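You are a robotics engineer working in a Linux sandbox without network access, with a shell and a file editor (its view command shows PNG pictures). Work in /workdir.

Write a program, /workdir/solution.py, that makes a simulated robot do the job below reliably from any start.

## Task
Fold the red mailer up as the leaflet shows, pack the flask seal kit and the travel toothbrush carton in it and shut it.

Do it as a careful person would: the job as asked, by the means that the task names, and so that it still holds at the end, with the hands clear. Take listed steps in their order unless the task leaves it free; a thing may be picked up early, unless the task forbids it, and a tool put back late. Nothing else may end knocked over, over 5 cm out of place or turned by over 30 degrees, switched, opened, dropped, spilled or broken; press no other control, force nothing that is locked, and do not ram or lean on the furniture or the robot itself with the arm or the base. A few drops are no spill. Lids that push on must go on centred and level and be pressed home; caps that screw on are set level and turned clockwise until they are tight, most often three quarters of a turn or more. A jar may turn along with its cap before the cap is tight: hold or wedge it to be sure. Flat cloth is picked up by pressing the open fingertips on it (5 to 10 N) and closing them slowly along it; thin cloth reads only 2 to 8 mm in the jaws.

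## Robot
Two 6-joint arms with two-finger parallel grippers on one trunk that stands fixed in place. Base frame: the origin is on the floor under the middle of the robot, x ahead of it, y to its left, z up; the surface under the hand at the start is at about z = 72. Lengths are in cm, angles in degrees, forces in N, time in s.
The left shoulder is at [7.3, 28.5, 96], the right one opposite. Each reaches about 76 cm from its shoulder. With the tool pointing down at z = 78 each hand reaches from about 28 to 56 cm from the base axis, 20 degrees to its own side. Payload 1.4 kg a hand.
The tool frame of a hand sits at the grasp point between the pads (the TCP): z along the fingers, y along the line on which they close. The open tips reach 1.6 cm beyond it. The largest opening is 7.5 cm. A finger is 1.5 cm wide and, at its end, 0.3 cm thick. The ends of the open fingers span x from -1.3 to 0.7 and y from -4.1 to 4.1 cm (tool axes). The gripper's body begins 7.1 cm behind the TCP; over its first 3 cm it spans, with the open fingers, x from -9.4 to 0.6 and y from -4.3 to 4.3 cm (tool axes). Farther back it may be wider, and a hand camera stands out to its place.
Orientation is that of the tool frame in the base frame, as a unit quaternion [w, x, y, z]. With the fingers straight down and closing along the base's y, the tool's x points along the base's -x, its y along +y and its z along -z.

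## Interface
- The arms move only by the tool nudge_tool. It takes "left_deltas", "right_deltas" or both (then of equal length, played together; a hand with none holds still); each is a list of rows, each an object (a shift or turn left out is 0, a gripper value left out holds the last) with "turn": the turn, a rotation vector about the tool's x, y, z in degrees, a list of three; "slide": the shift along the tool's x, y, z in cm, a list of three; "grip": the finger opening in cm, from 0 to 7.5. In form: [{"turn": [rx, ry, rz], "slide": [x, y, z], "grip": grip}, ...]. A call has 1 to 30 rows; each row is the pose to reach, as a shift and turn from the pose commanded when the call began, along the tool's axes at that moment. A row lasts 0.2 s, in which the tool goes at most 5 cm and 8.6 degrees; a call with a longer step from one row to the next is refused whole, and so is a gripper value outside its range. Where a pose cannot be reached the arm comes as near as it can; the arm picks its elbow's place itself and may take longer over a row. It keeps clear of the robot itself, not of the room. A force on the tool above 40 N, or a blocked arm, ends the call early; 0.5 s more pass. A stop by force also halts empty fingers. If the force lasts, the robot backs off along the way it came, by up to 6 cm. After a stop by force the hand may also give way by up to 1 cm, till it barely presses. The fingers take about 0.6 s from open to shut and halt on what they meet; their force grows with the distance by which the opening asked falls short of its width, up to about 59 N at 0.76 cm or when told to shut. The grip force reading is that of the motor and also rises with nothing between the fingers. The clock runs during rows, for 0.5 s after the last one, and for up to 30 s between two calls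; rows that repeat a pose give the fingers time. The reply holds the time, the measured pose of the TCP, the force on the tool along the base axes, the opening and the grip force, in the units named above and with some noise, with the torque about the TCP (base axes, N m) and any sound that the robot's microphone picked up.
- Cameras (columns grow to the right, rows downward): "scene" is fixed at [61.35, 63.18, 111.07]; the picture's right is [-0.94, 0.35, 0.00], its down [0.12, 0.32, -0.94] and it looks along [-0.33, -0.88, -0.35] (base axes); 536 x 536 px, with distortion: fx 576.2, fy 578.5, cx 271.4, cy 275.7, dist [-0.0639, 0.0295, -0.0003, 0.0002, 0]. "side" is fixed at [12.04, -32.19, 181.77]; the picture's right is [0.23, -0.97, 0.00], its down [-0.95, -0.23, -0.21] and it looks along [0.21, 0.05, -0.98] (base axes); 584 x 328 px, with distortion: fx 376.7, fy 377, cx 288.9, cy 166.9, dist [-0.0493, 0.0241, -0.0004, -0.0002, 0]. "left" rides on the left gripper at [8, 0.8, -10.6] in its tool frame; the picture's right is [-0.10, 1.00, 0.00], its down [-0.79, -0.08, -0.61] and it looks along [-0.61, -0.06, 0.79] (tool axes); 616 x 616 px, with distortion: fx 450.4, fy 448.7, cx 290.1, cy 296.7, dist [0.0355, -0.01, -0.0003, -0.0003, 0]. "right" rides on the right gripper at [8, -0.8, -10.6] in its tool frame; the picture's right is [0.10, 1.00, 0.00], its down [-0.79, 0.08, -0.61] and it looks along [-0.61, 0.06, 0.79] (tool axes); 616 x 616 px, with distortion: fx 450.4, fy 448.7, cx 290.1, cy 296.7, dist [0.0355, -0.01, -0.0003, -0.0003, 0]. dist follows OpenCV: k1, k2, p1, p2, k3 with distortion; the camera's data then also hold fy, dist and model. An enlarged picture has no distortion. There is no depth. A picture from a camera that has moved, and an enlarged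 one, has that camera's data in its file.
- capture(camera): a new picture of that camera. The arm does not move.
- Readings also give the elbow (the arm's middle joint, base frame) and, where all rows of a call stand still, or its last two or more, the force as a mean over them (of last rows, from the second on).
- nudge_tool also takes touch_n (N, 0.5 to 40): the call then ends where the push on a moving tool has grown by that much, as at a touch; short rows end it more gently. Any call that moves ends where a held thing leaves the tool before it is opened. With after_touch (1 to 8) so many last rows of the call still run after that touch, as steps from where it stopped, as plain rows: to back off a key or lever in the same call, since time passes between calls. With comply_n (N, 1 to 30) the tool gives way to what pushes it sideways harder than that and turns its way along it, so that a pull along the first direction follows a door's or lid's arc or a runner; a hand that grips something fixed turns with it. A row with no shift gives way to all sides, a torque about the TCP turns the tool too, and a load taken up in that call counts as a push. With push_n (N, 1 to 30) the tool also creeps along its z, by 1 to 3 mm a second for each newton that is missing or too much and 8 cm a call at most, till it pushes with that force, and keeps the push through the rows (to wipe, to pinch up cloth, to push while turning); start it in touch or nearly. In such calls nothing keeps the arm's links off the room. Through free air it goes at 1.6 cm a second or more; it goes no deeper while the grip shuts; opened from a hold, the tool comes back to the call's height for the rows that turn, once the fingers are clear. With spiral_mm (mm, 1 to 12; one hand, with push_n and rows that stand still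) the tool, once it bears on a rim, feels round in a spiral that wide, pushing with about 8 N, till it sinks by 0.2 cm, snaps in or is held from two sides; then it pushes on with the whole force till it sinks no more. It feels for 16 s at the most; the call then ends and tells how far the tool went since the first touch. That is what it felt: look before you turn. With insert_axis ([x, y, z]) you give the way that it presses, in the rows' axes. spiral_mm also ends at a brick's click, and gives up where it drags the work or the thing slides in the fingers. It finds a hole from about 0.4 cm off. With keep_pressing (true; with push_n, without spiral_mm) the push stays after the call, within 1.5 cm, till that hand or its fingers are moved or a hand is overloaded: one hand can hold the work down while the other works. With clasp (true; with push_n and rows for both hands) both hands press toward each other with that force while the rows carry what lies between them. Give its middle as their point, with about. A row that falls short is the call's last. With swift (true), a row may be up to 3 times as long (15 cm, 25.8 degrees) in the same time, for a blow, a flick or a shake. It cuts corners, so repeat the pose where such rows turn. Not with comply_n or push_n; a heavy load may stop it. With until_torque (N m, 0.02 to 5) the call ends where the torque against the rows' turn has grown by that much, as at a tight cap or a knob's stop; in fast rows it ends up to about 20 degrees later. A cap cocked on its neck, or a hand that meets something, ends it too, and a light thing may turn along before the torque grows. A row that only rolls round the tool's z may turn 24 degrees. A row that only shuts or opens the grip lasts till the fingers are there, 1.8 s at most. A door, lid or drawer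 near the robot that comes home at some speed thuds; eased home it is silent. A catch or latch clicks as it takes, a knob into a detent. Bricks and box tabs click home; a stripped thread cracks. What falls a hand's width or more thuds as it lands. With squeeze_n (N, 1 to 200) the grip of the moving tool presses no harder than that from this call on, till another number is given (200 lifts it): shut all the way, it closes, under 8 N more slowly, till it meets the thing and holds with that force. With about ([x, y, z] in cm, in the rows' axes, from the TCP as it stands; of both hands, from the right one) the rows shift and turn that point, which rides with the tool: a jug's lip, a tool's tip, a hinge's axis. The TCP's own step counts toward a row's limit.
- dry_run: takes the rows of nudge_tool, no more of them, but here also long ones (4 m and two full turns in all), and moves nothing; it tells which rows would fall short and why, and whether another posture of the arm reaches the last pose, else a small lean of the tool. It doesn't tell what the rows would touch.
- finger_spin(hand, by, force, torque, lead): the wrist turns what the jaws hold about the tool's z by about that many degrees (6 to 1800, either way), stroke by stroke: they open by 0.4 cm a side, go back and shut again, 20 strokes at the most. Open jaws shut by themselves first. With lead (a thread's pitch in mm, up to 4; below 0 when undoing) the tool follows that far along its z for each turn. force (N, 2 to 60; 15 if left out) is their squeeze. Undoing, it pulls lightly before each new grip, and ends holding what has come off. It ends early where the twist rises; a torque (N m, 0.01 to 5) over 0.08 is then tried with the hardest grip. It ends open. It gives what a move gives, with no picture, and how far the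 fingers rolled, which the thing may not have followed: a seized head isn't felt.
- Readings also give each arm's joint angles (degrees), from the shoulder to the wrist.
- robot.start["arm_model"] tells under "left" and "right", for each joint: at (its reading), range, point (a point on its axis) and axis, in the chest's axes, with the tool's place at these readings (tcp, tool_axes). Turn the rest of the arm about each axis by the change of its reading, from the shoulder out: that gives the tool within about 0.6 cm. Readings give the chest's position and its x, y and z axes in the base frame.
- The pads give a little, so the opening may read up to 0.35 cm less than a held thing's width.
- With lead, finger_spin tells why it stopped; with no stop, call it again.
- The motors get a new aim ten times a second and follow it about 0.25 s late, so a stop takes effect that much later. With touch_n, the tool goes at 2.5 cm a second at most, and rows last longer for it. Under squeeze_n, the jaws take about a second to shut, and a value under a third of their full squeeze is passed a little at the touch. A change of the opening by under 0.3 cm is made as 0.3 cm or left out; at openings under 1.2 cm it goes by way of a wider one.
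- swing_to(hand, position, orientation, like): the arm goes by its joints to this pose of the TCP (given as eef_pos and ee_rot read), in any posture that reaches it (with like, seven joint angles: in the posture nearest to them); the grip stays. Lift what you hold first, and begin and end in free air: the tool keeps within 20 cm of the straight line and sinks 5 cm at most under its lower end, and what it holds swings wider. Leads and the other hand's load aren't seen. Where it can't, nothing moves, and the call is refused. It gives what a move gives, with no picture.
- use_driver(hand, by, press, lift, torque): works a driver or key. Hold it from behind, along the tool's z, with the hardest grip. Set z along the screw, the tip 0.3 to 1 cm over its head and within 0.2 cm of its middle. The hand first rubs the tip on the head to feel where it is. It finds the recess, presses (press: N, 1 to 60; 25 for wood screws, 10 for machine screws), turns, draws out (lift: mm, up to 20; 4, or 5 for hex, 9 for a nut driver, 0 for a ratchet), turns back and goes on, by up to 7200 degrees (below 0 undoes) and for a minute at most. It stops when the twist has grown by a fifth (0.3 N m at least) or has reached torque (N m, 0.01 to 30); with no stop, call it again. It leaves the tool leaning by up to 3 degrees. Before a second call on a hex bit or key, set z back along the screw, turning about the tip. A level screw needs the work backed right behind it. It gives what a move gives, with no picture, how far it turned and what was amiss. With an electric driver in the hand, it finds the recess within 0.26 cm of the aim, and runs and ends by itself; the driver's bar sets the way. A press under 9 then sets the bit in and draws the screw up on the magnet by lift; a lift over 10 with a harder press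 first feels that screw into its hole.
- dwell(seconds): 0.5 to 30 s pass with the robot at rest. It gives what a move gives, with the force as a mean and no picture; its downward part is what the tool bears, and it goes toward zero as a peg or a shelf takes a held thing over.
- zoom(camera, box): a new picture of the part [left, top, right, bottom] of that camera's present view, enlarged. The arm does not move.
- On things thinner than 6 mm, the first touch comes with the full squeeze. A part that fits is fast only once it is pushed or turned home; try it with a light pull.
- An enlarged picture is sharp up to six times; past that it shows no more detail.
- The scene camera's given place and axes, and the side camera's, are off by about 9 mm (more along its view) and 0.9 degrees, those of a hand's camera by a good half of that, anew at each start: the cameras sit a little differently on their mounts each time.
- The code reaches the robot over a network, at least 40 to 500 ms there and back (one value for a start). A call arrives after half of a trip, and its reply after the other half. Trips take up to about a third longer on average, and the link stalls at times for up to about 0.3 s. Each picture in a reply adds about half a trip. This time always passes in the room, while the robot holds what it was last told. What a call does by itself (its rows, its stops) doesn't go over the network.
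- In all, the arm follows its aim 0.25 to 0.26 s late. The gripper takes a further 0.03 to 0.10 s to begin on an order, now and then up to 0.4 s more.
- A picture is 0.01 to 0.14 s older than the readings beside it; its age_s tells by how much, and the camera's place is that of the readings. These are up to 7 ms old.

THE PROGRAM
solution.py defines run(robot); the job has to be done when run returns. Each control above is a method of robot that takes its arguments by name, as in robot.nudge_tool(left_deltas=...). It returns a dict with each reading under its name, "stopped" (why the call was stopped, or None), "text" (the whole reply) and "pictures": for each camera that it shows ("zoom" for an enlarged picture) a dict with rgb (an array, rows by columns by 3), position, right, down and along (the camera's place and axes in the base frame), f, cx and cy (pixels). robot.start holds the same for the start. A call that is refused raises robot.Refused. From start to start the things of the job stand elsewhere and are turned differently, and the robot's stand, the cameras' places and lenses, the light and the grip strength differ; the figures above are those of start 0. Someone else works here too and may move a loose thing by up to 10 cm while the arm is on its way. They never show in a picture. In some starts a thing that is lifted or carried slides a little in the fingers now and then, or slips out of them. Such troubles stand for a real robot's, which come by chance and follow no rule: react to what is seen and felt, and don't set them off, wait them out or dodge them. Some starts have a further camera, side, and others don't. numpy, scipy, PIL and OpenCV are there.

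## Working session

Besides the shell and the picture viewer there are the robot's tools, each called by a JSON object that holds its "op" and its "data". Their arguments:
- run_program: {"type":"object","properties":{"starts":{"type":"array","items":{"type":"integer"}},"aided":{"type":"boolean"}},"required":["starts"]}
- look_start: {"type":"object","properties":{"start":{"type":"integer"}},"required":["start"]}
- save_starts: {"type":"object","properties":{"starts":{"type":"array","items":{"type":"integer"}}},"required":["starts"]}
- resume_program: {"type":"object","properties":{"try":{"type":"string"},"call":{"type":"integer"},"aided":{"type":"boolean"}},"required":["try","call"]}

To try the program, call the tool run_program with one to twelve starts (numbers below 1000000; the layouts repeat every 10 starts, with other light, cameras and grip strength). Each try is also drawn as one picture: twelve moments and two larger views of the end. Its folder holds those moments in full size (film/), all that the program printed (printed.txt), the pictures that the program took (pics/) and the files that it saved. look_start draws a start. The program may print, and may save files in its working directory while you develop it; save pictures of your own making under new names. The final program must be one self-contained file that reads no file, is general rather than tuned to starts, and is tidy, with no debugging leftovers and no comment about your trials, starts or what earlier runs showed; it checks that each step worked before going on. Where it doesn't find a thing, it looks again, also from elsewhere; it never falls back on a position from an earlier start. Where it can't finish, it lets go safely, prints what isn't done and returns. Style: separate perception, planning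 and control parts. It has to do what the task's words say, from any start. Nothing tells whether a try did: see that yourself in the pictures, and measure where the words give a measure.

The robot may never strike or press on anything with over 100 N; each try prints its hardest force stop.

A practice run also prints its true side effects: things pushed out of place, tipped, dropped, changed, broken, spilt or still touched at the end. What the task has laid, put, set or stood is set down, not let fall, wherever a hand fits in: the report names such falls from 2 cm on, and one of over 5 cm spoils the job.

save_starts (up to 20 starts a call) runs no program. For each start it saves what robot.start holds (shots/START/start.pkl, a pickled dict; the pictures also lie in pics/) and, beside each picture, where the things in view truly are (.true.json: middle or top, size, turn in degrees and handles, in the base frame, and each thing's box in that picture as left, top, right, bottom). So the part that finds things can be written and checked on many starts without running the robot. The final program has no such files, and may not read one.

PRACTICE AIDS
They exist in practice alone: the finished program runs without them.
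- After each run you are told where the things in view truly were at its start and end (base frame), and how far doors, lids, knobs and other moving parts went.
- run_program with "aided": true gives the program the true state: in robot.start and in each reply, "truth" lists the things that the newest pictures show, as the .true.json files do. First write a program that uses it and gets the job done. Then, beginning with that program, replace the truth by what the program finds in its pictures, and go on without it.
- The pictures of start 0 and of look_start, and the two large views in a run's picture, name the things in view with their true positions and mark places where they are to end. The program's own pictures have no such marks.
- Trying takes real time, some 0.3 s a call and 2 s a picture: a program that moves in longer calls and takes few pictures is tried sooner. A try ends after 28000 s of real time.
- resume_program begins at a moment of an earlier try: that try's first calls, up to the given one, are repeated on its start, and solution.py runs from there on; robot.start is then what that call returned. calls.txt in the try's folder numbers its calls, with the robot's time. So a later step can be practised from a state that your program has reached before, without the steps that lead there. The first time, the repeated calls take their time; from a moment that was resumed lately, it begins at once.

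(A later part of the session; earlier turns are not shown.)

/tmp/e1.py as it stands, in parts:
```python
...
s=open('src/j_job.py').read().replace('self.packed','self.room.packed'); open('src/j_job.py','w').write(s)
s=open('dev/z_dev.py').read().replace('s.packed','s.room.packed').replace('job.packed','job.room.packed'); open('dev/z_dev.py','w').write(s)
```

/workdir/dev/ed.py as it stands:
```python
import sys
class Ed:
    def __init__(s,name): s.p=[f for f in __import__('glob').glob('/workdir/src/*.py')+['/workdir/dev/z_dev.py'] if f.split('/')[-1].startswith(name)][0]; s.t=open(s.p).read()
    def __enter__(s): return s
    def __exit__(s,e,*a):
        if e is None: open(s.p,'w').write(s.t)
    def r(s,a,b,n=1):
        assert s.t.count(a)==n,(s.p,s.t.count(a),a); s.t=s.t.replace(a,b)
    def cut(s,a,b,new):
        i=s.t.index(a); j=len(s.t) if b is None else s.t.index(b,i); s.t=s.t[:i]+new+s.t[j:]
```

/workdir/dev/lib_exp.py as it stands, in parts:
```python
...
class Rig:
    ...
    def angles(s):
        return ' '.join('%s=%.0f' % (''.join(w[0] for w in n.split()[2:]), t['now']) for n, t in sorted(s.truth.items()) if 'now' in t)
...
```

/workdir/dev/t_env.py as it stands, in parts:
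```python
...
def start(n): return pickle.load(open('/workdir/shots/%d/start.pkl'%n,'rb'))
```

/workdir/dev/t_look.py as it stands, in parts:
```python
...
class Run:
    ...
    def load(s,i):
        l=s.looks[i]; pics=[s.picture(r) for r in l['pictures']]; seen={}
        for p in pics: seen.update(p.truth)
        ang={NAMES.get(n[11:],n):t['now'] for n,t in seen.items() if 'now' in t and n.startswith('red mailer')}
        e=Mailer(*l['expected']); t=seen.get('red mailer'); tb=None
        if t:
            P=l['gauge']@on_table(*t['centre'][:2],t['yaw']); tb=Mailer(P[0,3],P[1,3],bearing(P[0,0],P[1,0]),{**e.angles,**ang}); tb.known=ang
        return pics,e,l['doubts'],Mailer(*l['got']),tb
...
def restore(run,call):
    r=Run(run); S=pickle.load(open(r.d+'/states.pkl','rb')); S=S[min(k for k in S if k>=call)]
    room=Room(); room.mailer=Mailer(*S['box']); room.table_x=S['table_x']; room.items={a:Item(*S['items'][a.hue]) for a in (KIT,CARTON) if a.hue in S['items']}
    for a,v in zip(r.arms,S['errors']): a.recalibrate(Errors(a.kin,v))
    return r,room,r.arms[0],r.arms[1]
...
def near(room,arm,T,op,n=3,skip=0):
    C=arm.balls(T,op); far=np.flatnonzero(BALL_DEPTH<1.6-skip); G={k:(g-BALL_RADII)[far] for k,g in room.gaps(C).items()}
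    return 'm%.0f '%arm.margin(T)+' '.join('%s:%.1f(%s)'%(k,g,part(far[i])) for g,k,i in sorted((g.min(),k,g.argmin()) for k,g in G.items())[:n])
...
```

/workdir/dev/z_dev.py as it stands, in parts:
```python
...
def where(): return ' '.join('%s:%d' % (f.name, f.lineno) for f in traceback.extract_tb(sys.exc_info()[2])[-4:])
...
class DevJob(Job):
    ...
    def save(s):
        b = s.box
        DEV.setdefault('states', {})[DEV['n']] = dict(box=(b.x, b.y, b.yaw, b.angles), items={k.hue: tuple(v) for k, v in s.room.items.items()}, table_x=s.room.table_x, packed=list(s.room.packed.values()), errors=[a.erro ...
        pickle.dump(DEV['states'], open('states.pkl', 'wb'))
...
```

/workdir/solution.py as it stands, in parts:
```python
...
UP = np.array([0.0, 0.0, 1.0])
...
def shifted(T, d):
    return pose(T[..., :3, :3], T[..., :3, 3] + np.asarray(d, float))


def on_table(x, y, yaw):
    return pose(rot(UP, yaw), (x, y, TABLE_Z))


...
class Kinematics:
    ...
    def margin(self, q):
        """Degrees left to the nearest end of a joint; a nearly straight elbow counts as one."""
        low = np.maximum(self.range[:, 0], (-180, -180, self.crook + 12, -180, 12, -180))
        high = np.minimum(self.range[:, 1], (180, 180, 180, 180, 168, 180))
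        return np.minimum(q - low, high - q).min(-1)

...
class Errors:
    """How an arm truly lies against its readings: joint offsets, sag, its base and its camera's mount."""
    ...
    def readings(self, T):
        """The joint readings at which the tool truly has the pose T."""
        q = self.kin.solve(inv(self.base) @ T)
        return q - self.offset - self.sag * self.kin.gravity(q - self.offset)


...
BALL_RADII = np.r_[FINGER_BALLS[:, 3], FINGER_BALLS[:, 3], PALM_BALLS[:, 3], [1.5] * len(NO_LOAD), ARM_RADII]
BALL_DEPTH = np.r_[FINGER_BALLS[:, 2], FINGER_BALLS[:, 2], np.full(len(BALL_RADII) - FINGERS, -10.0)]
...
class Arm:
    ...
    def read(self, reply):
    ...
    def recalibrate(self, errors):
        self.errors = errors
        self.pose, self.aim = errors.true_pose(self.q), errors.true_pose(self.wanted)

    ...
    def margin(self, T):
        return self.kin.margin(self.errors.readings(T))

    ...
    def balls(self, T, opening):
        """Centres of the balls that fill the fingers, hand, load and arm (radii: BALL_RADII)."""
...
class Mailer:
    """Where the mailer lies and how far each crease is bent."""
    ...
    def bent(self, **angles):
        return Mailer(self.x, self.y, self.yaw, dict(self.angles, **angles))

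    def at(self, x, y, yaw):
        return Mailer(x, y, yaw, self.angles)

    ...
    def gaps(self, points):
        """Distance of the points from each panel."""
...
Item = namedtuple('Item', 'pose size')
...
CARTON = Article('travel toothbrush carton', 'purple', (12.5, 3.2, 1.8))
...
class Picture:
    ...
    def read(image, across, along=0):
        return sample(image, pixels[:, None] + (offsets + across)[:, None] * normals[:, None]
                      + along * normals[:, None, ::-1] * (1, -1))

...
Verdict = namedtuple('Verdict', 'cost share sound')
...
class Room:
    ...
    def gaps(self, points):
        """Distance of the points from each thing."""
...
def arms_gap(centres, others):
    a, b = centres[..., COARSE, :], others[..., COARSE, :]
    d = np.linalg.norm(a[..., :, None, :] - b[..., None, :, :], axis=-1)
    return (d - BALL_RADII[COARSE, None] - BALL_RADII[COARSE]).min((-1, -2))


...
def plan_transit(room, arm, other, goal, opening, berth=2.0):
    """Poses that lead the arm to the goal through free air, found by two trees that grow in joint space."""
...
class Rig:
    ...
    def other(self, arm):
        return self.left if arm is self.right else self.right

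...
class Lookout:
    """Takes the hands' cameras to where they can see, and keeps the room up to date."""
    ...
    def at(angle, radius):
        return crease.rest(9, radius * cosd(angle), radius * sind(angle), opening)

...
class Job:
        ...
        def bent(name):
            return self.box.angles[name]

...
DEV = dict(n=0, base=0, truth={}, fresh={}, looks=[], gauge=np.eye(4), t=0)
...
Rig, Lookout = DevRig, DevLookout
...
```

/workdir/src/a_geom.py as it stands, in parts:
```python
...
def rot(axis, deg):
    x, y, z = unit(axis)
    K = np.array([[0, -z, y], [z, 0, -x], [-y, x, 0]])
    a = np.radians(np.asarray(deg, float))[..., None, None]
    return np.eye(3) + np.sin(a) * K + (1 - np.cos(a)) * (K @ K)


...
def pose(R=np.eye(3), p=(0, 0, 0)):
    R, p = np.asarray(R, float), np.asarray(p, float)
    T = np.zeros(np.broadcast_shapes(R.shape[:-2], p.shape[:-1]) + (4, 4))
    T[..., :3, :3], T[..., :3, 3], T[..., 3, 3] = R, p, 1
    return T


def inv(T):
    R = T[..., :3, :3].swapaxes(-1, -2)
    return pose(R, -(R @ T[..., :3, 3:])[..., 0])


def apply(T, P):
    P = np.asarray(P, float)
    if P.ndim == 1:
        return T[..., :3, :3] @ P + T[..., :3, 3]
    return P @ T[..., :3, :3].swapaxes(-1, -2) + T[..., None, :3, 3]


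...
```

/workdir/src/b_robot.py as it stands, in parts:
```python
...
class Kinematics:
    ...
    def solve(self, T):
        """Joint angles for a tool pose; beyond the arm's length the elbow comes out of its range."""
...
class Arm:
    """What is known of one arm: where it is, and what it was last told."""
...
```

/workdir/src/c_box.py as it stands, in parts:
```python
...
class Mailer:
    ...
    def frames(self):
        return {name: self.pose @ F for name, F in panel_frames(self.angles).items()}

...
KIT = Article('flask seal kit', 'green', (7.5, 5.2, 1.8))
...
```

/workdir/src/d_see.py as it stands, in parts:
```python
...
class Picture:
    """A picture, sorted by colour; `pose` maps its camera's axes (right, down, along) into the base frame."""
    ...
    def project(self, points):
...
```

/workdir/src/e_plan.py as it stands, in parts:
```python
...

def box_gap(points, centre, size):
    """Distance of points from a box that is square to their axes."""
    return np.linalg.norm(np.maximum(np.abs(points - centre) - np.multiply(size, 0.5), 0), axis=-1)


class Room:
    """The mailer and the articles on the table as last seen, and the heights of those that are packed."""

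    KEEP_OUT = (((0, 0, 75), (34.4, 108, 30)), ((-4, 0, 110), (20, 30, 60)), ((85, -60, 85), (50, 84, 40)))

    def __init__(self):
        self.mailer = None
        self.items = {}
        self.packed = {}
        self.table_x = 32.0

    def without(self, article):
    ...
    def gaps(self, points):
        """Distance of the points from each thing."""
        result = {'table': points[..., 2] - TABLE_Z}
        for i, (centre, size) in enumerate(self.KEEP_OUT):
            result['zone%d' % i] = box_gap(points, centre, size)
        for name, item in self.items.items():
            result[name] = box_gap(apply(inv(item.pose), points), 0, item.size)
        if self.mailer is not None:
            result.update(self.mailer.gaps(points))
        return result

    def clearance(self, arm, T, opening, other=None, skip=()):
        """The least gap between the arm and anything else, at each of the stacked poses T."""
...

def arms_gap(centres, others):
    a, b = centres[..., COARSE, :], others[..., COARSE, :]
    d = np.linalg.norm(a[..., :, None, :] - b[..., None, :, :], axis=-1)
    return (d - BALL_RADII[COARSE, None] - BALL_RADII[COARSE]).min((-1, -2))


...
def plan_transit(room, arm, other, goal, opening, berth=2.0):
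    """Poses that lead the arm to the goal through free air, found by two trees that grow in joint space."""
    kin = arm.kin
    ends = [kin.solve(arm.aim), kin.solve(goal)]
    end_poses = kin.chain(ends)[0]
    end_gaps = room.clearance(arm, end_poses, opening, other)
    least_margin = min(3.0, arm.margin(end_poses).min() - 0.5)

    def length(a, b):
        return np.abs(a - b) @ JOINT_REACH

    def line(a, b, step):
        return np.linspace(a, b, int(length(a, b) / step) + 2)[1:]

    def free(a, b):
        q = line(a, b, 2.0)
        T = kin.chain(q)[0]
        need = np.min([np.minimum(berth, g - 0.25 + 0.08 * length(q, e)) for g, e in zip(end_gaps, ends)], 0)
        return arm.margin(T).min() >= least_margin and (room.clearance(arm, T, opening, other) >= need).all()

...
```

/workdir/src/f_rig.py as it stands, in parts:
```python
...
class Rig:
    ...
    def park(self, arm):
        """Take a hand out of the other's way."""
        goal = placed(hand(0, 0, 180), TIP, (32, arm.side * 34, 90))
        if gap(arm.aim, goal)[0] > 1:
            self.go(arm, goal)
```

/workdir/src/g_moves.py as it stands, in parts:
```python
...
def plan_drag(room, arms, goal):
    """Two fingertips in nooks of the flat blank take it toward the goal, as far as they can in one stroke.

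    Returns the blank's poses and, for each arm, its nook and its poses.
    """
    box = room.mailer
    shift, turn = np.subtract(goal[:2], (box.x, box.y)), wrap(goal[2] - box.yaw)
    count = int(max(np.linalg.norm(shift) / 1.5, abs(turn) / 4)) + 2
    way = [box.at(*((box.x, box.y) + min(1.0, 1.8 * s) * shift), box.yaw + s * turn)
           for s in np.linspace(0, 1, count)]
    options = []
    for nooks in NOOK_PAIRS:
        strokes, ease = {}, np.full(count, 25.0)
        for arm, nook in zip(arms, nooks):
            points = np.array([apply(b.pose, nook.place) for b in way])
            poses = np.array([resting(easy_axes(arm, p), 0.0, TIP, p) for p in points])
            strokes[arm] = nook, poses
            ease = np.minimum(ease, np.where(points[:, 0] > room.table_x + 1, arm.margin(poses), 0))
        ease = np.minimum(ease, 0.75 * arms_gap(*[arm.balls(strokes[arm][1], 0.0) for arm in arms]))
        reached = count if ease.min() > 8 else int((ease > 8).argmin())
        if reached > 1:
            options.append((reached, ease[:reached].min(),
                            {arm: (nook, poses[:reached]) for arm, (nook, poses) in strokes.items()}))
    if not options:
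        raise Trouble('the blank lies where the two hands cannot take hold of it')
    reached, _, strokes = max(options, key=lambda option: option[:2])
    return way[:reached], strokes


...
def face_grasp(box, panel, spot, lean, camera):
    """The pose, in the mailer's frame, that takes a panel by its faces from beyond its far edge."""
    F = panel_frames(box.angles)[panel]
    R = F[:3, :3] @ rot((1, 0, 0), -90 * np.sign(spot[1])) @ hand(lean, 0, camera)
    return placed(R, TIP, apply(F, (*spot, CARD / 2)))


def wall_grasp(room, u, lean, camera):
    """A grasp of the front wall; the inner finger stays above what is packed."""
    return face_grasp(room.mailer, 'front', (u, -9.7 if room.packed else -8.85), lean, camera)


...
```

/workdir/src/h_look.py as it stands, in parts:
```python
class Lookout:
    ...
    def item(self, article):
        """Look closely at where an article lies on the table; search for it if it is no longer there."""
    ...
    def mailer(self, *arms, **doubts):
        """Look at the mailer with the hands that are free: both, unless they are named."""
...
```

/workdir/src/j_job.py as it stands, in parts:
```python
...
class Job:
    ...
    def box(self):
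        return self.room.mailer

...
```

```bash
cd /workdir; python3 - <<'E'
exec(open('dev/ed.py').read())
with Ed('f') as e:
    e.r("""        shutting = grip is not None and grip < arm.opening - 0.3
        way = [arm.aim] * shutting + plan_transit(self.room, arm, self.other(arm), goal, grip if shutting else arm.opening)
""","""        if grip is not None and grip < arm.opening - 0.3:
            way = [arm.aim] + plan_transit(self.room, arm, self.other(arm), goal, grip)
        else:
            way = plan_transit(self.room, arm, self.other(arm), goal, arm.opening)
""")
with Ed('z') as e:
    e.r("('t:','left_','right_','chest','taken')","('t:','left_','right_','chest','taken','head pan')")
    e.r("""    with open('log.txt', 'a') as f: f.write(s + '\\n')""","""    for name in ['verbose.txt'] + ['log.txt'] * (DEV.get('verbose') or not s.startswith('      ')):
        with open(name, 'a') as f: f.write(s + '\\n')""")
    e.r("if DEV.get('verbose') and s.room.mailer","if s.room.mailer")
    e.r("if SPY and 'settle'","if SPY and DEV.get('verbose') and 'settle'")
    e.r("""            DEV['verbose'] = name in VERBOSE""","""            DEV['verbose'] = bool(name in VERBOSE)""")
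    e.r("DEV = dict(n=0,","DEV = dict(verbose=False, n=0,")
E
cat > dev/mock3.py <<'E'
# kinematic dry run with perfect eyes: python3 dev/mock3.py seed...
import sys,glob,pickle,time,traceback,collections,os
os.environ['OMP_NUM_THREADS']=os.environ['OPENBLAS_NUM_THREADS']='1'
exec(compile(''.join(open(f).read() for f in sorted(glob.glob('/workdir/src/[a-j]_*.py'))),'solution.py','exec'))
LAY=[((34.9,-13.3,-64),(46.3,14.6,47),(29.6,-39,44)),((44.7,-8.7,-168),(47.6,17.2,-114),(41.7,-53.1,-21)),((45.7,-7.1,-82),(49.7,29.4,-55),(35.4,-37.1,-119)),((45.6,-2,-33),(36.4,27.3,81),(45,-31.4,48)),((45.6,6.1,-102),(56.2,40.2,0),(52.6,-21.5,20)),((37.6,-3.2,-121),(39,17.9,44),(36.4,-32.4,-157)),((44.7,-3.1,180),(55.3,23.2,89),(39.6,-40.7,108)),((45.8,-12.2,-125),(41.7,11.8,-44),(46.1,-41.4,-32)),((35.9,4.6,-110),(39,37,34),(41.1,-35.6,34)),((48.8,11.6,-146),(43,41.6,-86),(32.1,-31.7,136))]
def caller(): return next((f.name for f in traceback.extract_stack()[::-1] if f.name in vars(Job)),'survey')+('/go' if 'go' in [f.name for f in traceback.extract_stack()] else '')
class Robot:
    class Refused(Exception): pass
    def __init__(s,n): s.start=pickle.load(open(f'/workdir/shots/{n}/start.pkl','rb'))
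    def __getattr__(s,k): return lambda **kw: dict(text='',stopped=None)
Rig0,Job0=Rig,Job
class Rig(Rig0):
    width=0
    def picture(s,c): return None
    def _send(s,rows,options):
        Rig0._send(s,rows,options); sq=options.get('squeeze_n')
        if sq: s.width={12:W.get('width'),20:0.95,200:0}.get(sq,0.27); s.clicks+=sq==20
        C={a:a.balls(a.pose,a.opening) for a in s.arms}; who=caller()
        for a,steps in rows.items():
            T=np.array([t.pose for t in steps]); a.pose=a.aim; a.q=a.errors.readings(a.aim)
            if any(t.grip is not None for t in steps): a.opening=max(a.grip,s.width if sq else 0)
            C[a]=a.balls(T,a.opening); G=s.room.gaps(C[a])
            for k,v in (('margin',a.margin(T).min()),('table',(G['table']-BALL_RADII)[:,BALL_DEPTH<0].min()),('zone',min((G['zone%d'%i]-BALL_RADII).min() for i in range(3)))): S[k,who]=min(S.get((k,who),99),v)
        S['arms',who]=min(S.get(('arms',who),99),arms_gap(*C.values()).min())
W={}; S={}
def track_mailer(e,pictures,doubts):
    k=0.25 if 'blank' not in W else 1
    b=e.at(e.x+rng.normal(0,.3),e.y+rng.normal(0,.35),e.yaw+rng.normal(0,.8)).bent(**{n:e.angles[n]+rng.normal(0,1.5) for n in doubts if n!='base'})
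    return b,Verdict(0,1,True)
def search_mailer(*a): return Mailer(*W['lay'][0]),1
def shows_within(*a): return True
def outline_of(*a): return None
def cands(article,pictures):
    W['width']=article.size[1]; it=job.room.items.get(article)
    if it is None: x,y,yaw=W['lay'][1+(article is CARTON)]; it=Item(shifted(on_table(x+rng.normal(0,1),y+rng.normal(0,1),yaw),.9*UP),np.array(article.size))
    return [(1,it)]
Lookout._candidates=staticmethod(cands)
def cal(s,p):
    for a in s.rig.arms: a.recalibrate(Errors(a.kin,0.8*rng.normal(size=24)*Errors.SPREAD+np.r_[np.zeros(15),0.4,0.2,np.zeros(7)]))
    return True
Lookout._calibrate=cal
class Job(Job0):
    def until(s,done,action,tries=3,**d):
        def f(i):
            try: action(i)
            except Trouble as e: print(seed,'TROUBLE',getattr(action,'func',action).__name__,e,[x.name for x in traceback.extract_tb(sys.exc_info()[2])][-4:-1],flush=True); raise
        Job0.until(s,done,f,tries,**d)
Job.__dict__
def caller(): 
    st=[f.name for f in traceback.extract_stack()]
    return next((n for n in st[::-1] if n in vars(Job0)),'survey')+('/go' if 'go' in st else '')
for seed in map(int,sys.argv[1:]):
    rng=np.random.default_rng(seed); W['lay']=LAY[seed%10]; t0=time.time(); job=Job(Robot(seed%20))
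    for name,step in job.steps():
        try: step()
        except Trouble as e: print(seed,'FAILED',name,e,[x.name for x in traceback.extract_tb(sys.exc_info()[2])][-5:-1]); break
    print(seed,'%.0fs'%(time.time()-t0),end='; ',flush=True)
print()
for kind,lim in (('margin',4),('table',0.6),('zone',0.5),('arms',2)): print(kind,' '.join('%s:%.1f'%(w,v) for (k,w),v in sorted(S.items(),key=lambda i:i[1]) if k==kind and v<lim))
E
(python3 dev/mock3.py 0 1 2 3 4 > /tmp/m1.txt 2>&1 & python3 dev/mock3.py 5 6 7 8 9 > /tmp/m2.txt 2>&1; wait); cat /tmp/m1.txt /tmp/m2.txt
```

```text
0 25s; 1 24s; 2 26s; 3 TROUBLE _fold_wing no free way for the right arm ['fold_in', 'go', 'plan_transit']
3 TROUBLE _fold_wing no free way for the right arm ['fold_in', 'go', 'plan_transit']
3 TROUBLE _fold_wing no free way for the right arm ['fold_in', 'go', 'plan_transit']
3 FAILED bending the wings and the tuck flap no free way for the right arm ['<module>', 'bend_lid', 'until']
3 46s; 4 25s; 
margin _bend_flap:-10.1 until/go:3.4
table _carry:-0.7 _fold_wing/go:0.4 _lift_side:0.4
zone _drag/go:-3.2 _drag:-3.2 _fold_wing/go:-3.2 _fold_wing:-3.2 _fold_ear/go:-1.5 _fold_ear:-1.5 _carry:-0.5 _carry/go:-0.2 _turn/go:0.4
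arms _turn:0.1 _turn/go:0.2 _press_home:0.6 _raise_front:1.0 _press_home/go:1.2 _bend_flap:1.5
5 TROUBLE _drag no free way for the right arm ['_drag', 'go', 'plan_transit']
5 TROUBLE _drag no free way for the right arm ['_drag', 'go', 'plan_transit']
5 TROUBLE _drag no free way for the right arm ['_drag', 'go', 'plan_transit']
5 TROUBLE _drag no free way for the right arm ['_drag', 'go', 'plan_transit']
5 TROUBLE _drag no free way for the right arm ['_drag', 'go', 'plan_transit']
5 FAILED raising the front and back walls no free way for the right arm ['<module>', 'raise_walls', 'until']
5 48s; 6 TROUBLE _drag no free way for the right arm ['_drag', 'go', 'plan_transit']
6 TROUBLE _drag no free way for the right arm ['_drag', 'go', 'plan_transit']
6 TROUBLE _drag no free way for the right arm ['_drag', 'go', 'plan_transit']
6 TROUBLE _drag no free way for the right arm ['_drag', 'go', 'plan_transit']
6 TROUBLE _drag no free way for the right arm ['_drag', 'go', 'plan_transit']
6 FAILED raising the front and back walls no free way for the right arm ['<module>', 'raise_walls', 'until']
6 45s; 7 TROUBLE _drag no free way for the right arm ['_drag', 'go', 'plan_transit']
7 TROUBLE _drag no free way for the right arm ['_drag', 'go', 'plan_transit']
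7 TROUBLE _drag no free way for the right arm ['_drag', 'go', 'plan_transit']
7 TROUBLE _drag no free way for the right arm ['_drag', 'go', 'plan_transit']
7 TROUBLE _drag no free way for the right arm ['_drag', 'go', 'plan_transit']
7 FAILED raising the front and back walls no free way for the right arm ['<module>', 'raise_walls', 'until']
7 49s; 8 TROUBLE _fold_wing no free way for the right arm ['fold_in', 'go', 'plan_transit']
8 TROUBLE _fold_wing no free way for the right arm ['fold_in', 'go', 'plan_transit']
8 TROUBLE _fold_wing no free way for the right arm ['fold_in', 'go', 'plan_transit']
8 FAILED bending the wings and the tuck flap no free way for the right arm ['<module>', 'bend_lid', 'until']
8 43s; 9 25s; 
margin _bend_flap:-6.7
table _carry:-0.7 _lift_side:0.4
zone _fold_wing/go:-3.2 _fold_wing:-3.2 _fold_ear:-1.4 _fold_ear/go:-1.4
arms _raise_front:1.1 _turn:1.1 _bend_flap:1.3 _turn/go:1.3 _press_home:1.3 _press_home/go:1.8
```

```bash
cd /workdir; python3 - <<'E'
import glob,json
for n in range(10):
    seen={}
    for m in (n,n+10):
      for f in glob.glob(f'shots/{m}/pics/*.true.json'):
        j=json.load(open(f)); j=j if isinstance(j,list) else j['things']
        for t in j:
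            if not t['name'].startswith(('red mailer','flask seal','travel tooth')): seen[t['name']]={k:v for k,v in t.items() if k in('centre','size','yaw','tilt','top')}
    print(n,seen)
E
```

```text
0 {}
1 {}
2 {}
3 {}
4 {}
5 {}
6 {}
7 {}
8 {}
9 {}
```

```bash
cd /workdir; python3 - <<'E'
import glob,pickle
seen={}
for f in sorted(glob.glob('runs/*/looks.pkl'))+sorted(glob.glob('runs/*/start.pkl')):
    n=int(f.split('start')[1].split('/')[0])%10
    try: d=pickle.load(open(f,'rb'))
    except Exception as e: continue
    ts=[t for l in d for p in l['pictures'] for t in p['truth'].values()] if isinstance(d,list) else d.get('truth',[])
    for t in ts:
        if not t['name'].startswith(('red mailer','flask seal','travel tooth')): seen[n,t['name']]={k:v for k,v in t.items() if k in('centre','size','yaw','tilt','top')}
for k in sorted(seen): print(k,seen[k])
E
python3 - <<'E'
from PIL import Image
import glob
W=Image.new('RGB',(1750,700))
for n in range(10):
    f=[f for m in (n,n+10) for f in glob.glob(f'/workdir/shots/{m}/pics/*side.png')] or glob.glob(f'/workdir/shots/{n}/pics/*scene.png')
    im=Image.open(f[0]); im.thumbnail((350,350)); W.paste(im,(n%5*350,n//5*350))
W.save('/tmp/a.png')
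E
```

```text
(0, 'leaflet') {'centre': [66.0, -54.8, 85.3], 'size': [42.0, 19.3, 26.5], 'yaw': -92.0, 'tilt': 0}
(9, 'leaflet') {'centre': [67.4, -35.8, 85.3], 'size': [42.0, 19.3, 26.5], 'yaw': -107.0, 'tilt': 0}
```

View /tmp/a.png

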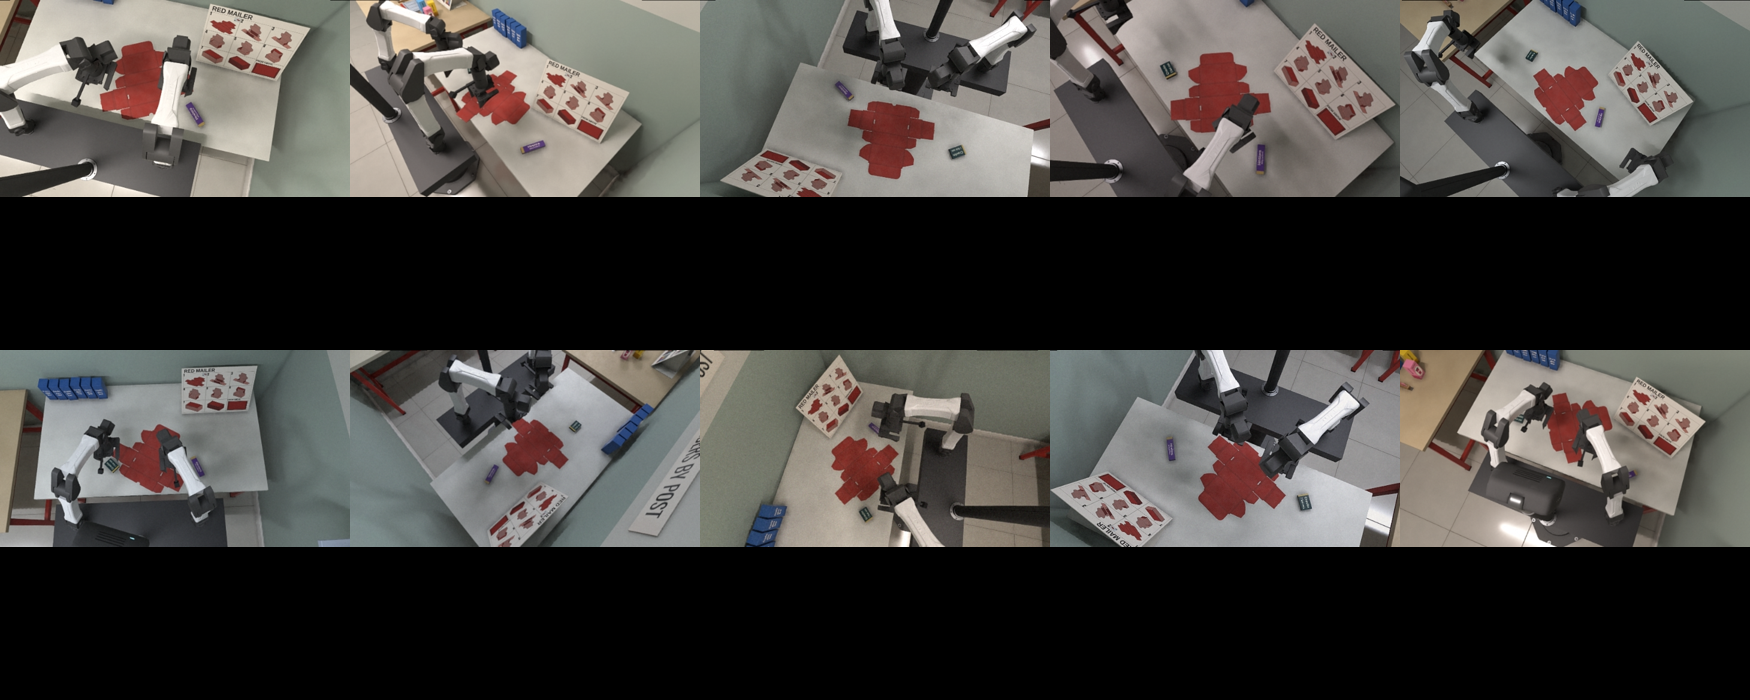

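```bash
cd /workdir; cat > /tmp/t2.py <<'E'
exec(open('/workdir/dev/t_look.py').read())
W=np.zeros((2*480,5*320,3),np.uint8)
for n in range(10):
    for m in (n,n+10):
        st=pickle.load(open(f'/workdir/shots/{m}/start.pkl','rb'))
        if 'side' in st['pictures']: break
    cam='side' if 'side' in st['pictures'] else 'scene'
    arms=[Arm('left',st),Arm('right',st)]; p=Picture(st['pictures'][cam],arms,cam)
    X,Y=np.meshgrid(10+np.arange(320)/4,40-np.arange(480)/4)
    px=p.project(np.stack([X,Y,0*X+72],-1)).astype(np.float32)
    im=cv2.remap(st['pictures'][cam]['rgb'],px,None,cv2.INTER_LINEAR)
    f=lambda x,y:(int((x-10)*4),int((40-y)*4))
    for x in range(20,90,10): cv2.line(im,f(x,40),f(x,-80),(0,90,255) if x==60 else (90,90,90),1)
    for y in range(-60,40,20): cv2.line(im,f(10,y),f(90,y),(0,90,255) if y==0 else (90,90,90),1)
    cv2.line(im,f(64.3,-12.9),f(46,-73),(255,255,0),1)
    W[n//5*480:n//5*480+480,n%5*320:n%5*320+320]=im
cv2.imwrite('/tmp/a.png',W[:,:,::-1])
E
python3 /tmp/t2.py
```

```text
(no output)
```

View /tmp/a.png

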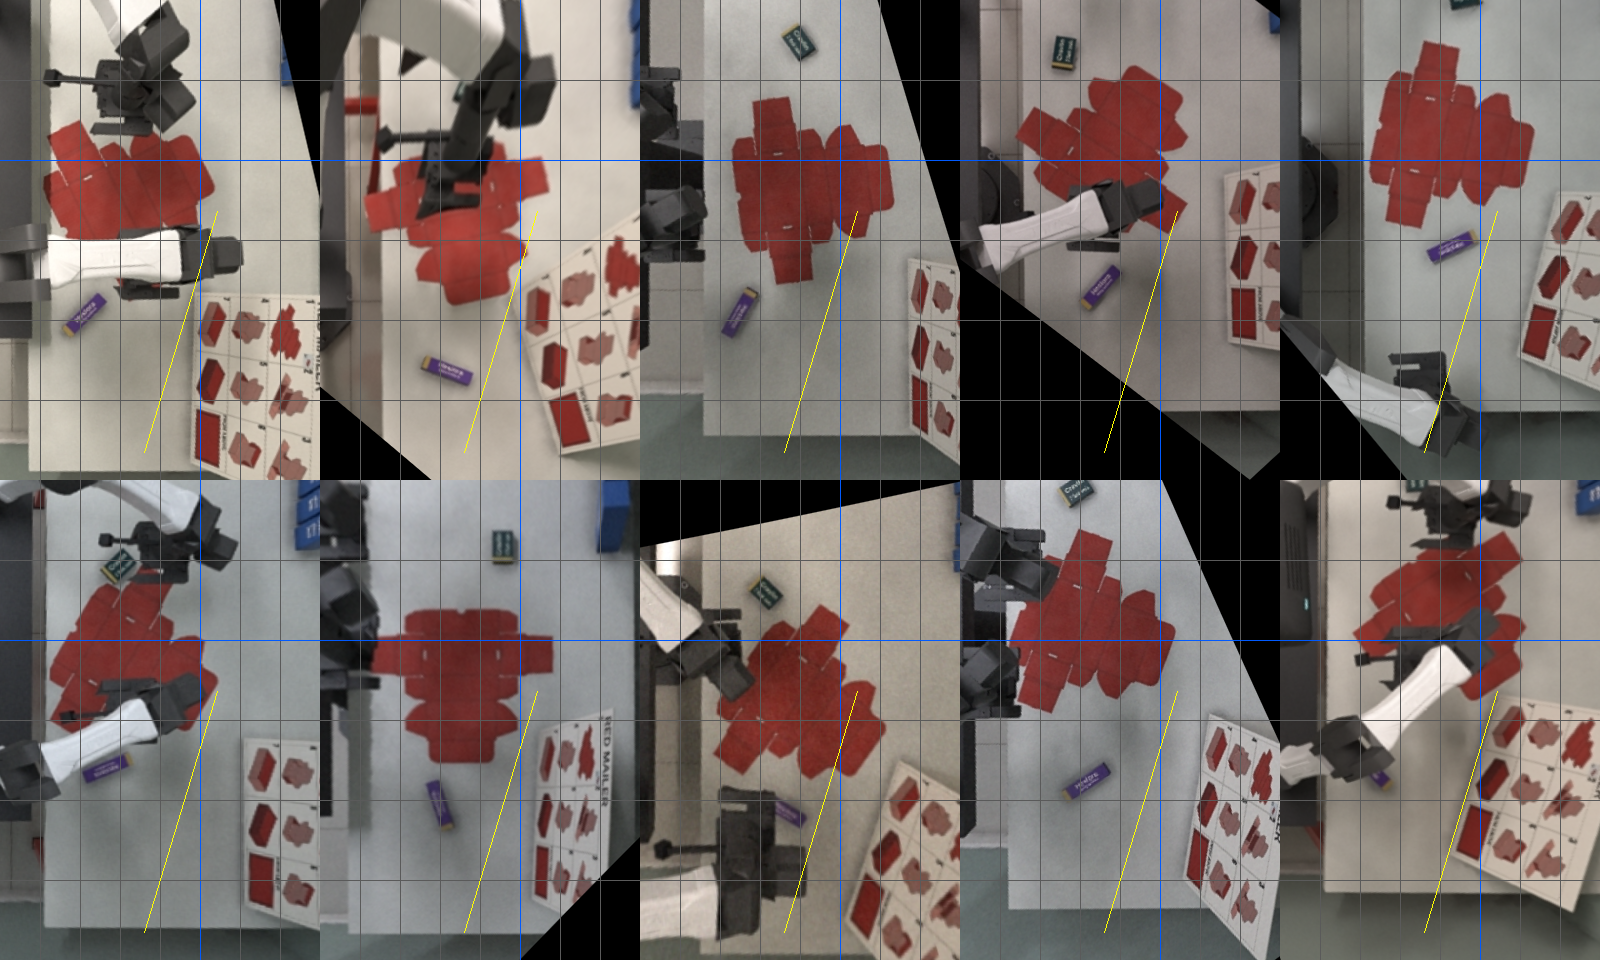

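```bash
cd /workdir; python3 - <<'E'
exec(open('dev/ed.py').read())
with Ed('e') as e:
    e.cut("def box_gap(","class Room:",'''def box_gap(points, item):
    """Distance of points from a box."""
    return np.linalg.norm(np.maximum(np.abs(apply(inv(item.pose), points)) - np.multiply(item.size, 0.5), 0), axis=-1)


# The robot's own stand, and the far right part of the table, where the leaflet leans on its easel.
KEEP_OUT = {'stand': Item(pose(p=(0, 0, 75)), (34.4, 108, 30)),
            'mast': Item(pose(p=(-4, 0, 110)), (20, 30, 60)),
            'leaflet': Item(on_table(65, -12, -17) @ pose(rot((0, 1, 0), 20)) @ pose(p=(20, -40, 16)), (40, 80, 32))}


''')
    e.cut("    KEEP_OUT = (((0","    def __init__","")
    e.cut("        for i, (centre, size) in enumerate(self.KEEP_OUT)","        if self.mailer is not None","""        result.update({name: box_gap(points, item) for name, item in {**KEEP_OUT, **self.items}.items()})
""")
    e.r("""    end_gaps = room.clearance(arm, end_poses, opening, other)
""","""    skip = ['leaflet'] if gap_to_leaflet(arm, end_poses).min() < berth else []
    end_gaps = room.clearance(arm, end_poses, opening, other, skip)
""")
    e.r("""        return arm.margin(T).min() >= least_margin and (room.clearance(arm, T, opening, other) >= need).all()""",
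"""        return arm.margin(T).min() >= least_margin and (room.clearance(arm, T, opening, other, skip) >= need).all()""")
    e.r("def arms_gap(",'''def gap_to_leaflet(arm, T):
    return (box_gap(arm.balls(T, 0.0), KEEP_OUT['leaflet']) - BALL_RADII).min(-1)


def arms_gap(''')
with Ed('g') as e:
    e.r("""            ease = np.minimum(ease, np.where(points[:, 0] > room.table_x + 1, arm.margin(poses), 0))
""","""            ease = np.minimum(ease, np.where(points[:, 0] > room.table_x + 1, arm.margin(poses), 0))
            ease = np.minimum(ease, 8 + 2 * gap_to_leaflet(arm, poses))
""")
with Ed('f') as e:
    e.r("(32, arm.side * 34, 90)","(32, arm.side * 40, 90)")
E
sed -i "s/min((G\['zone%d'%i\]-BALL_RADII).min() for i in range(3))/min((G[k]-BALL_RADII).min() for k in KEEP_OUT)/" dev/mock3.py
sed -i "s/^            C\[a\]=a.balls(T,a.opening); G=/            if a.margin(T).min()<0: print('  q',who,np.round(a.errors.readings(T)[a.margin(T).argmin()]),np.round(a.errors.offset))\n&/" dev/mock3.py
(python3 dev/mock3.py 0 1 2 3 4 10 11 12 13 14 > /tmp/m1.txt 2>&1 & python3 dev/mock3.py 5 6 7 8 9 15 16 17 18 19 > /tmp/m2.txt 2>&1; wait); cat /tmp/m1.txt /tmp/m2.txt; python3 -c "
import pickle; d=pickle.load(open('shots/0/start.pkl','rb')); print(d['arm_model']['left']['range'])"
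```

```text
  q _bend_flap [ 33.  48. 137. -97.  81. -87.] [-0.  0.  1.  3. -1. -2.]
0 20s;   q _bend_flap [ 29.  49. 134. -93.  80. -89.] [ 1.  0. -0.  2.  1.  0.]
1 20s;   q _bend_flap [ 34.  46. 142. -98.  85. -87.] [ 1.  1. -0.  2.  0. -1.]
2 22s;   q _bend_flap [ 37.  48. 138. -90.  92. -91.] [-0. -0. -2. -1. -1.  5.]
3 20s;   q _bend_flap [ 35.  47. 135. -89.  87. -87.] [-1. -0. -0.  0. -3.  0.]
4 21s;   q _drag [15. 85.  9. 76. 90. -1.] [-0.  0.  1.  2.  1. -1.]
  q until/go [15. 84. 11. 75. 88. -0.] [-0.  0.  1.  2.  1. -1.]
  q _bend_flap [ 33.  53. 134. -98.  79. -89.] [-0.  0.  1.  2.  1. -1.]
  q _bend_flap [ 33.  45. 136. -88.  79. -86.] [-0.  0.  1.  2.  1. -1.]
10 21s;   q _bend_flap [ 33.  49. 135. -92.  83. -85.] [-0. -0.  0. -0.  1. -3.]
11 19s;   q _bend_flap [ 32.  48. 138. -89.  85. -89.] [ 1. -1. -1. -4. -0.  2.]
12 20s;   q _bend_flap [  37.   52.  140. -106.   89.  -91.] [ 1.  0.  1.  0. -1.  1.]
  q _bend_flap [ 38.  45. 143. -96.  90. -87.] [ 1.  0.  1.  0. -1.  1.]
13 21s;   q _bend_flap [ 36.  45. 138. -91.  84. -86.] [-0.  1.  0.  1.  2. -1.]
14 20s; 
margin _bend_flap:-17.8 _drag:-17.1 until/go:-14.8 _carry/go:3.4
table _carry:-0.7 _lift_side:0.4
zone _fold_ear/go:-1.9 _fold_ear:-1.9 _fold_wing/go:-0.1 _carry/go:0.1 _carry:0.2 _turn/go:0.4 _fold_wing:0.4
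arms _press_home:0.6 _raise_front:1.0 _press_home/go:1.2 _bend_flap:1.2
  q _bend_flap [ 34.  49. 138. -89.  84. -90.] [ 1.  0. -0. -2.  1.  3.]
5 20s;   q _bend_flap [ 31.  45. 133. -93.  85. -88.] [1. 1. 1. 4. 0. 1.]
6 19s;   q _bend_flap [ 33.  48. 138. -93.  83. -87.] [-0. -1.  0.  4. -1. -1.]
7 20s;   q _bend_flap [ 35.  47. 138. -92.  83. -90.] [-2. -0. -1.  3.  2.  2.]
8 20s;   q _bend_flap [ 33.  47. 136. -95.  84. -89.] [ 1. -0.  0.  1. -1. -1.]
9 20s;   q _bend_flap [ 34.  44. 139. -92.  84. -90.] [ 0.  1. -1.  3. -1.  3.]
15 20s;   q _bend_flap [ 32.  47. 137. -91.  88. -86.] [ 1. -0.  0. -1. -2. -1.]
16 20s;   q _bend_flap [ 33.  51. 143. -98.  81. -88.] [-2.  0. -1. -2. -0. -0.]
17 20s;   q _bend_flap [ 35.  48. 136. -93.  85. -92.] [ 2.  1. -0.  2.  3.  5.]
18 20s;   q _bend_flap [ 32.  50. 135. -90.  80. -88.] [ 1. -1.  0. -2.  1.  1.]
19 19s; 
margin _bend_flap:-9.9 _drag:1.3
table _carry:-0.7 _lift_side:0.4
zone _fold_ear/go:-1.9 _fold_ear:-1.9 _fold_wing/go:-0.3 _fold_wing:0.2
arms _press_home:0.8 _raise_front:0.9 _bend_flap:1.3 _press_home/go:1.4
[[-148.0, 173.0], [-88.0, 118.0], [0.0, 0.0], [2.0, 175.0], [-88.0, 88.0], [2.0, 178.0], [-118.0, 118.0]]
```

```bash
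cd /workdir; python3 - <<'E'
exec(open('dev/ed.py').read())
with Ed('e') as e: e.r("rot((0, 1, 0), 20)) @ pose(p=(20, -40, 16)), (40, 80, 32))","rot((0, 1, 0), 26)) @ pose(p=(20, -40, 16)), (40, 80, 32))")
with Ed('g') as e:
    e.r("""            ease = np.minimum(ease, np.where(points[:, 0] > room.table_x + 1, arm.margin(poses), 0))
            ease = np.minimum(ease, 8 + 2 * gap_to_leaflet(arm, poses))
""","""            ease = np.min([ease, arm.margin(poses), arm.margin(shifted(poses, (1.6, 0, 3))) + 5,
                           8 + 2 * gap_to_leaflet(arm, poses), 8 * (points[:, 0] - room.table_x)], 0)
""")
E
cat > /tmp/t1.py <<'E'
exec(open('/workdir/dev/t_look.py').read())
for f in sorted(glob.glob('/workdir/runs/08[13]*/states.pkl')):
    S=pickle.load(open(f,'rb')); S=S[max(S)]; print(f.split('/')[3],[np.round(v[3]+v[15]*0.5,1) for v in S['errors']],end=' ')
print()
r,room,L,R=restore('81.3',503); room.packed={KIT:1.8}
for a in (L,R): a.recalibrate(Errors(a.kin))
room.mailer=box=room.mailer.at(41,0,-90)
H=box.pose@wall_grasp(room,4.6,35,0)
for u,lean,lid in itertools.product((-3,-4.5),(-40,-48,-56),(-30,-38)):
    T0=box.pose@face_grasp(box,'flap',(u,23.6),lean,180); held=inv(box.frames()['flap'])@T0; out=[]
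    for fl,l in ((0,0),(60,lid/2),(118,lid),(100,lid*.8),(66,-10)):
        b=box.bent(flap=fl,lid=l); T=b.frames()['flap']@held; room.mailer=b
        out.append('m%.0f a%.1f'%(L.margin(T),arms_gap(L.balls(T,.3),R.balls(H,.3))))
        if fl==118: ex=near(room,L,T,.3,2,3)+' q'+str(np.round(L.kin.solve(T)))
    room.mailer=box
    print(u,lean,lid,' | '.join(out),ex)
E
python3 /tmp/t1.py
```

```text
081_start0 [np.float64(1.6), np.float64(-1.2)] 081_start1 [np.float64(2.4), np.float64(-0.1)] 081_start3 [np.float64(2.9), np.float64(1.2)] 081_start8 [np.float64(2.4), np.float64(-2.3)] 081_start9 [np.float64(0.9), np.float64(5.2)] 083_start10 [np.float64(1.9), np.float64(-1.2)] 083_start11 [np.float64(2.4), np.float64(-0.2)] 083_start12 [np.float64(-2.0), np.float64(-1.1)] 083_start15 [np.float64(1.0), np.float64(3.1)] 083_start16 [np.float64(3.8), np.float64(-0.4)] 083_start17 [np.float64(-1.3), np.float64(-1.9)] 083_start18 [np.float64(2.6), np.float64(-2.3)] 
-3 -40 -30 m39 a6.1 | m48 a4.8 | m-8 a1.6 | m12 a1.7 | m37 a4.4 m-8 flap:0.0(f4) wingL:0.4(f7) q[ 35.  50. 138. -96.  85. -89.]
-3 -40 -38 m39 a6.1 | m52 a4.8 | m5 a1.8 | m24 a2.4 | m37 a4.4 m5 flap:0.0(f4) wingL:0.4(f7) q[ 34.  44. 137. -83.  83. -84.]
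-3 -48 -30 m34 a7.4 | m45 a6.3 | m-9 a2.9 | m10 a3.1 | m36 a5.6 m-9 wingL:-0.6(f7) flap:0.0(f4) q[ 31.  50. 138. -97.  73. -89.]
-3 -48 -38 m34 a7.4 | m50 a6.3 | m4 a3.1 | m21 a3.6 | m36 a5.6 m4 wingL:-0.6(f7) flap:0.0(f4) q[ 29.  44. 137. -84.  71. -85.]
-3 -56 -30 m26 a8.6 | m42 a7.7 | m-8 a4.4 | m9 a4.5 | m35 a6.8 m-8 wingL:-1.4(f7) flap:0.0(f4) q[ 26.  50. 137. -96.  60. -89.]
-3 -56 -38 m26 a8.6 | m40 a7.8 | m4 a4.5 | m19 a4.9 | m35 a6.8 m4 wingL:-1.4(f7) flap:0.0(f5) q[ 25.  45. 136. -84.  59. -85.]
-4.5 -40 -30 m38 a7.4 | m46 a6.3 | m-10 a3.0 | m11 a3.1 | m35 a5.6 m-10 wingL:-0.2(f7) flap:0.0(f4) q[ 33.  50. 140. -98.  83. -89.]
-4.5 -40 -38 m38 a7.4 | m51 a6.3 | m4 a3.2 | m23 a3.6 | m35 a5.6 m4 wingL:-0.2(f7) flap:0.0(f4) q[ 32.  43. 139. -84.  81. -85.]
-4.5 -48 -30 m34 a8.8 | m44 a7.8 | m-10 a4.4 | m9 a4.5 | m34 a6.9 m-10 wingL:-0.8(f5) flap:0.0(f4) q[ 28.  50. 140. -98.  70. -89.]
-4.5 -48 -38 m34 a8.8 | m49 a7.8 | m3 a4.5 | m21 a4.9 | m34 a6.9 m3 wingL:-0.8(f5) flap:0.0(f4) q[ 27.  44. 139. -85.  69. -85.]
-4.5 -56 -30 m26 a9.7 | m40 a9.0 | m-9 a5.8 | m8 a5.9 | m34 a8.0 m-9 wingL:-1.1(f5) flap:0.0(f4) q[ 24.  50. 139. -97.  58. -89.]
-4.5 -56 -38 m26 a9.7 | m38 a9.3 | m3 a6.0 | m19 a6.3 | m34 a8.0 m3 wingL:-1.1(f5) flap:0.0(f4) q[ 23.  45. 137. -85.  56. -85.]
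```

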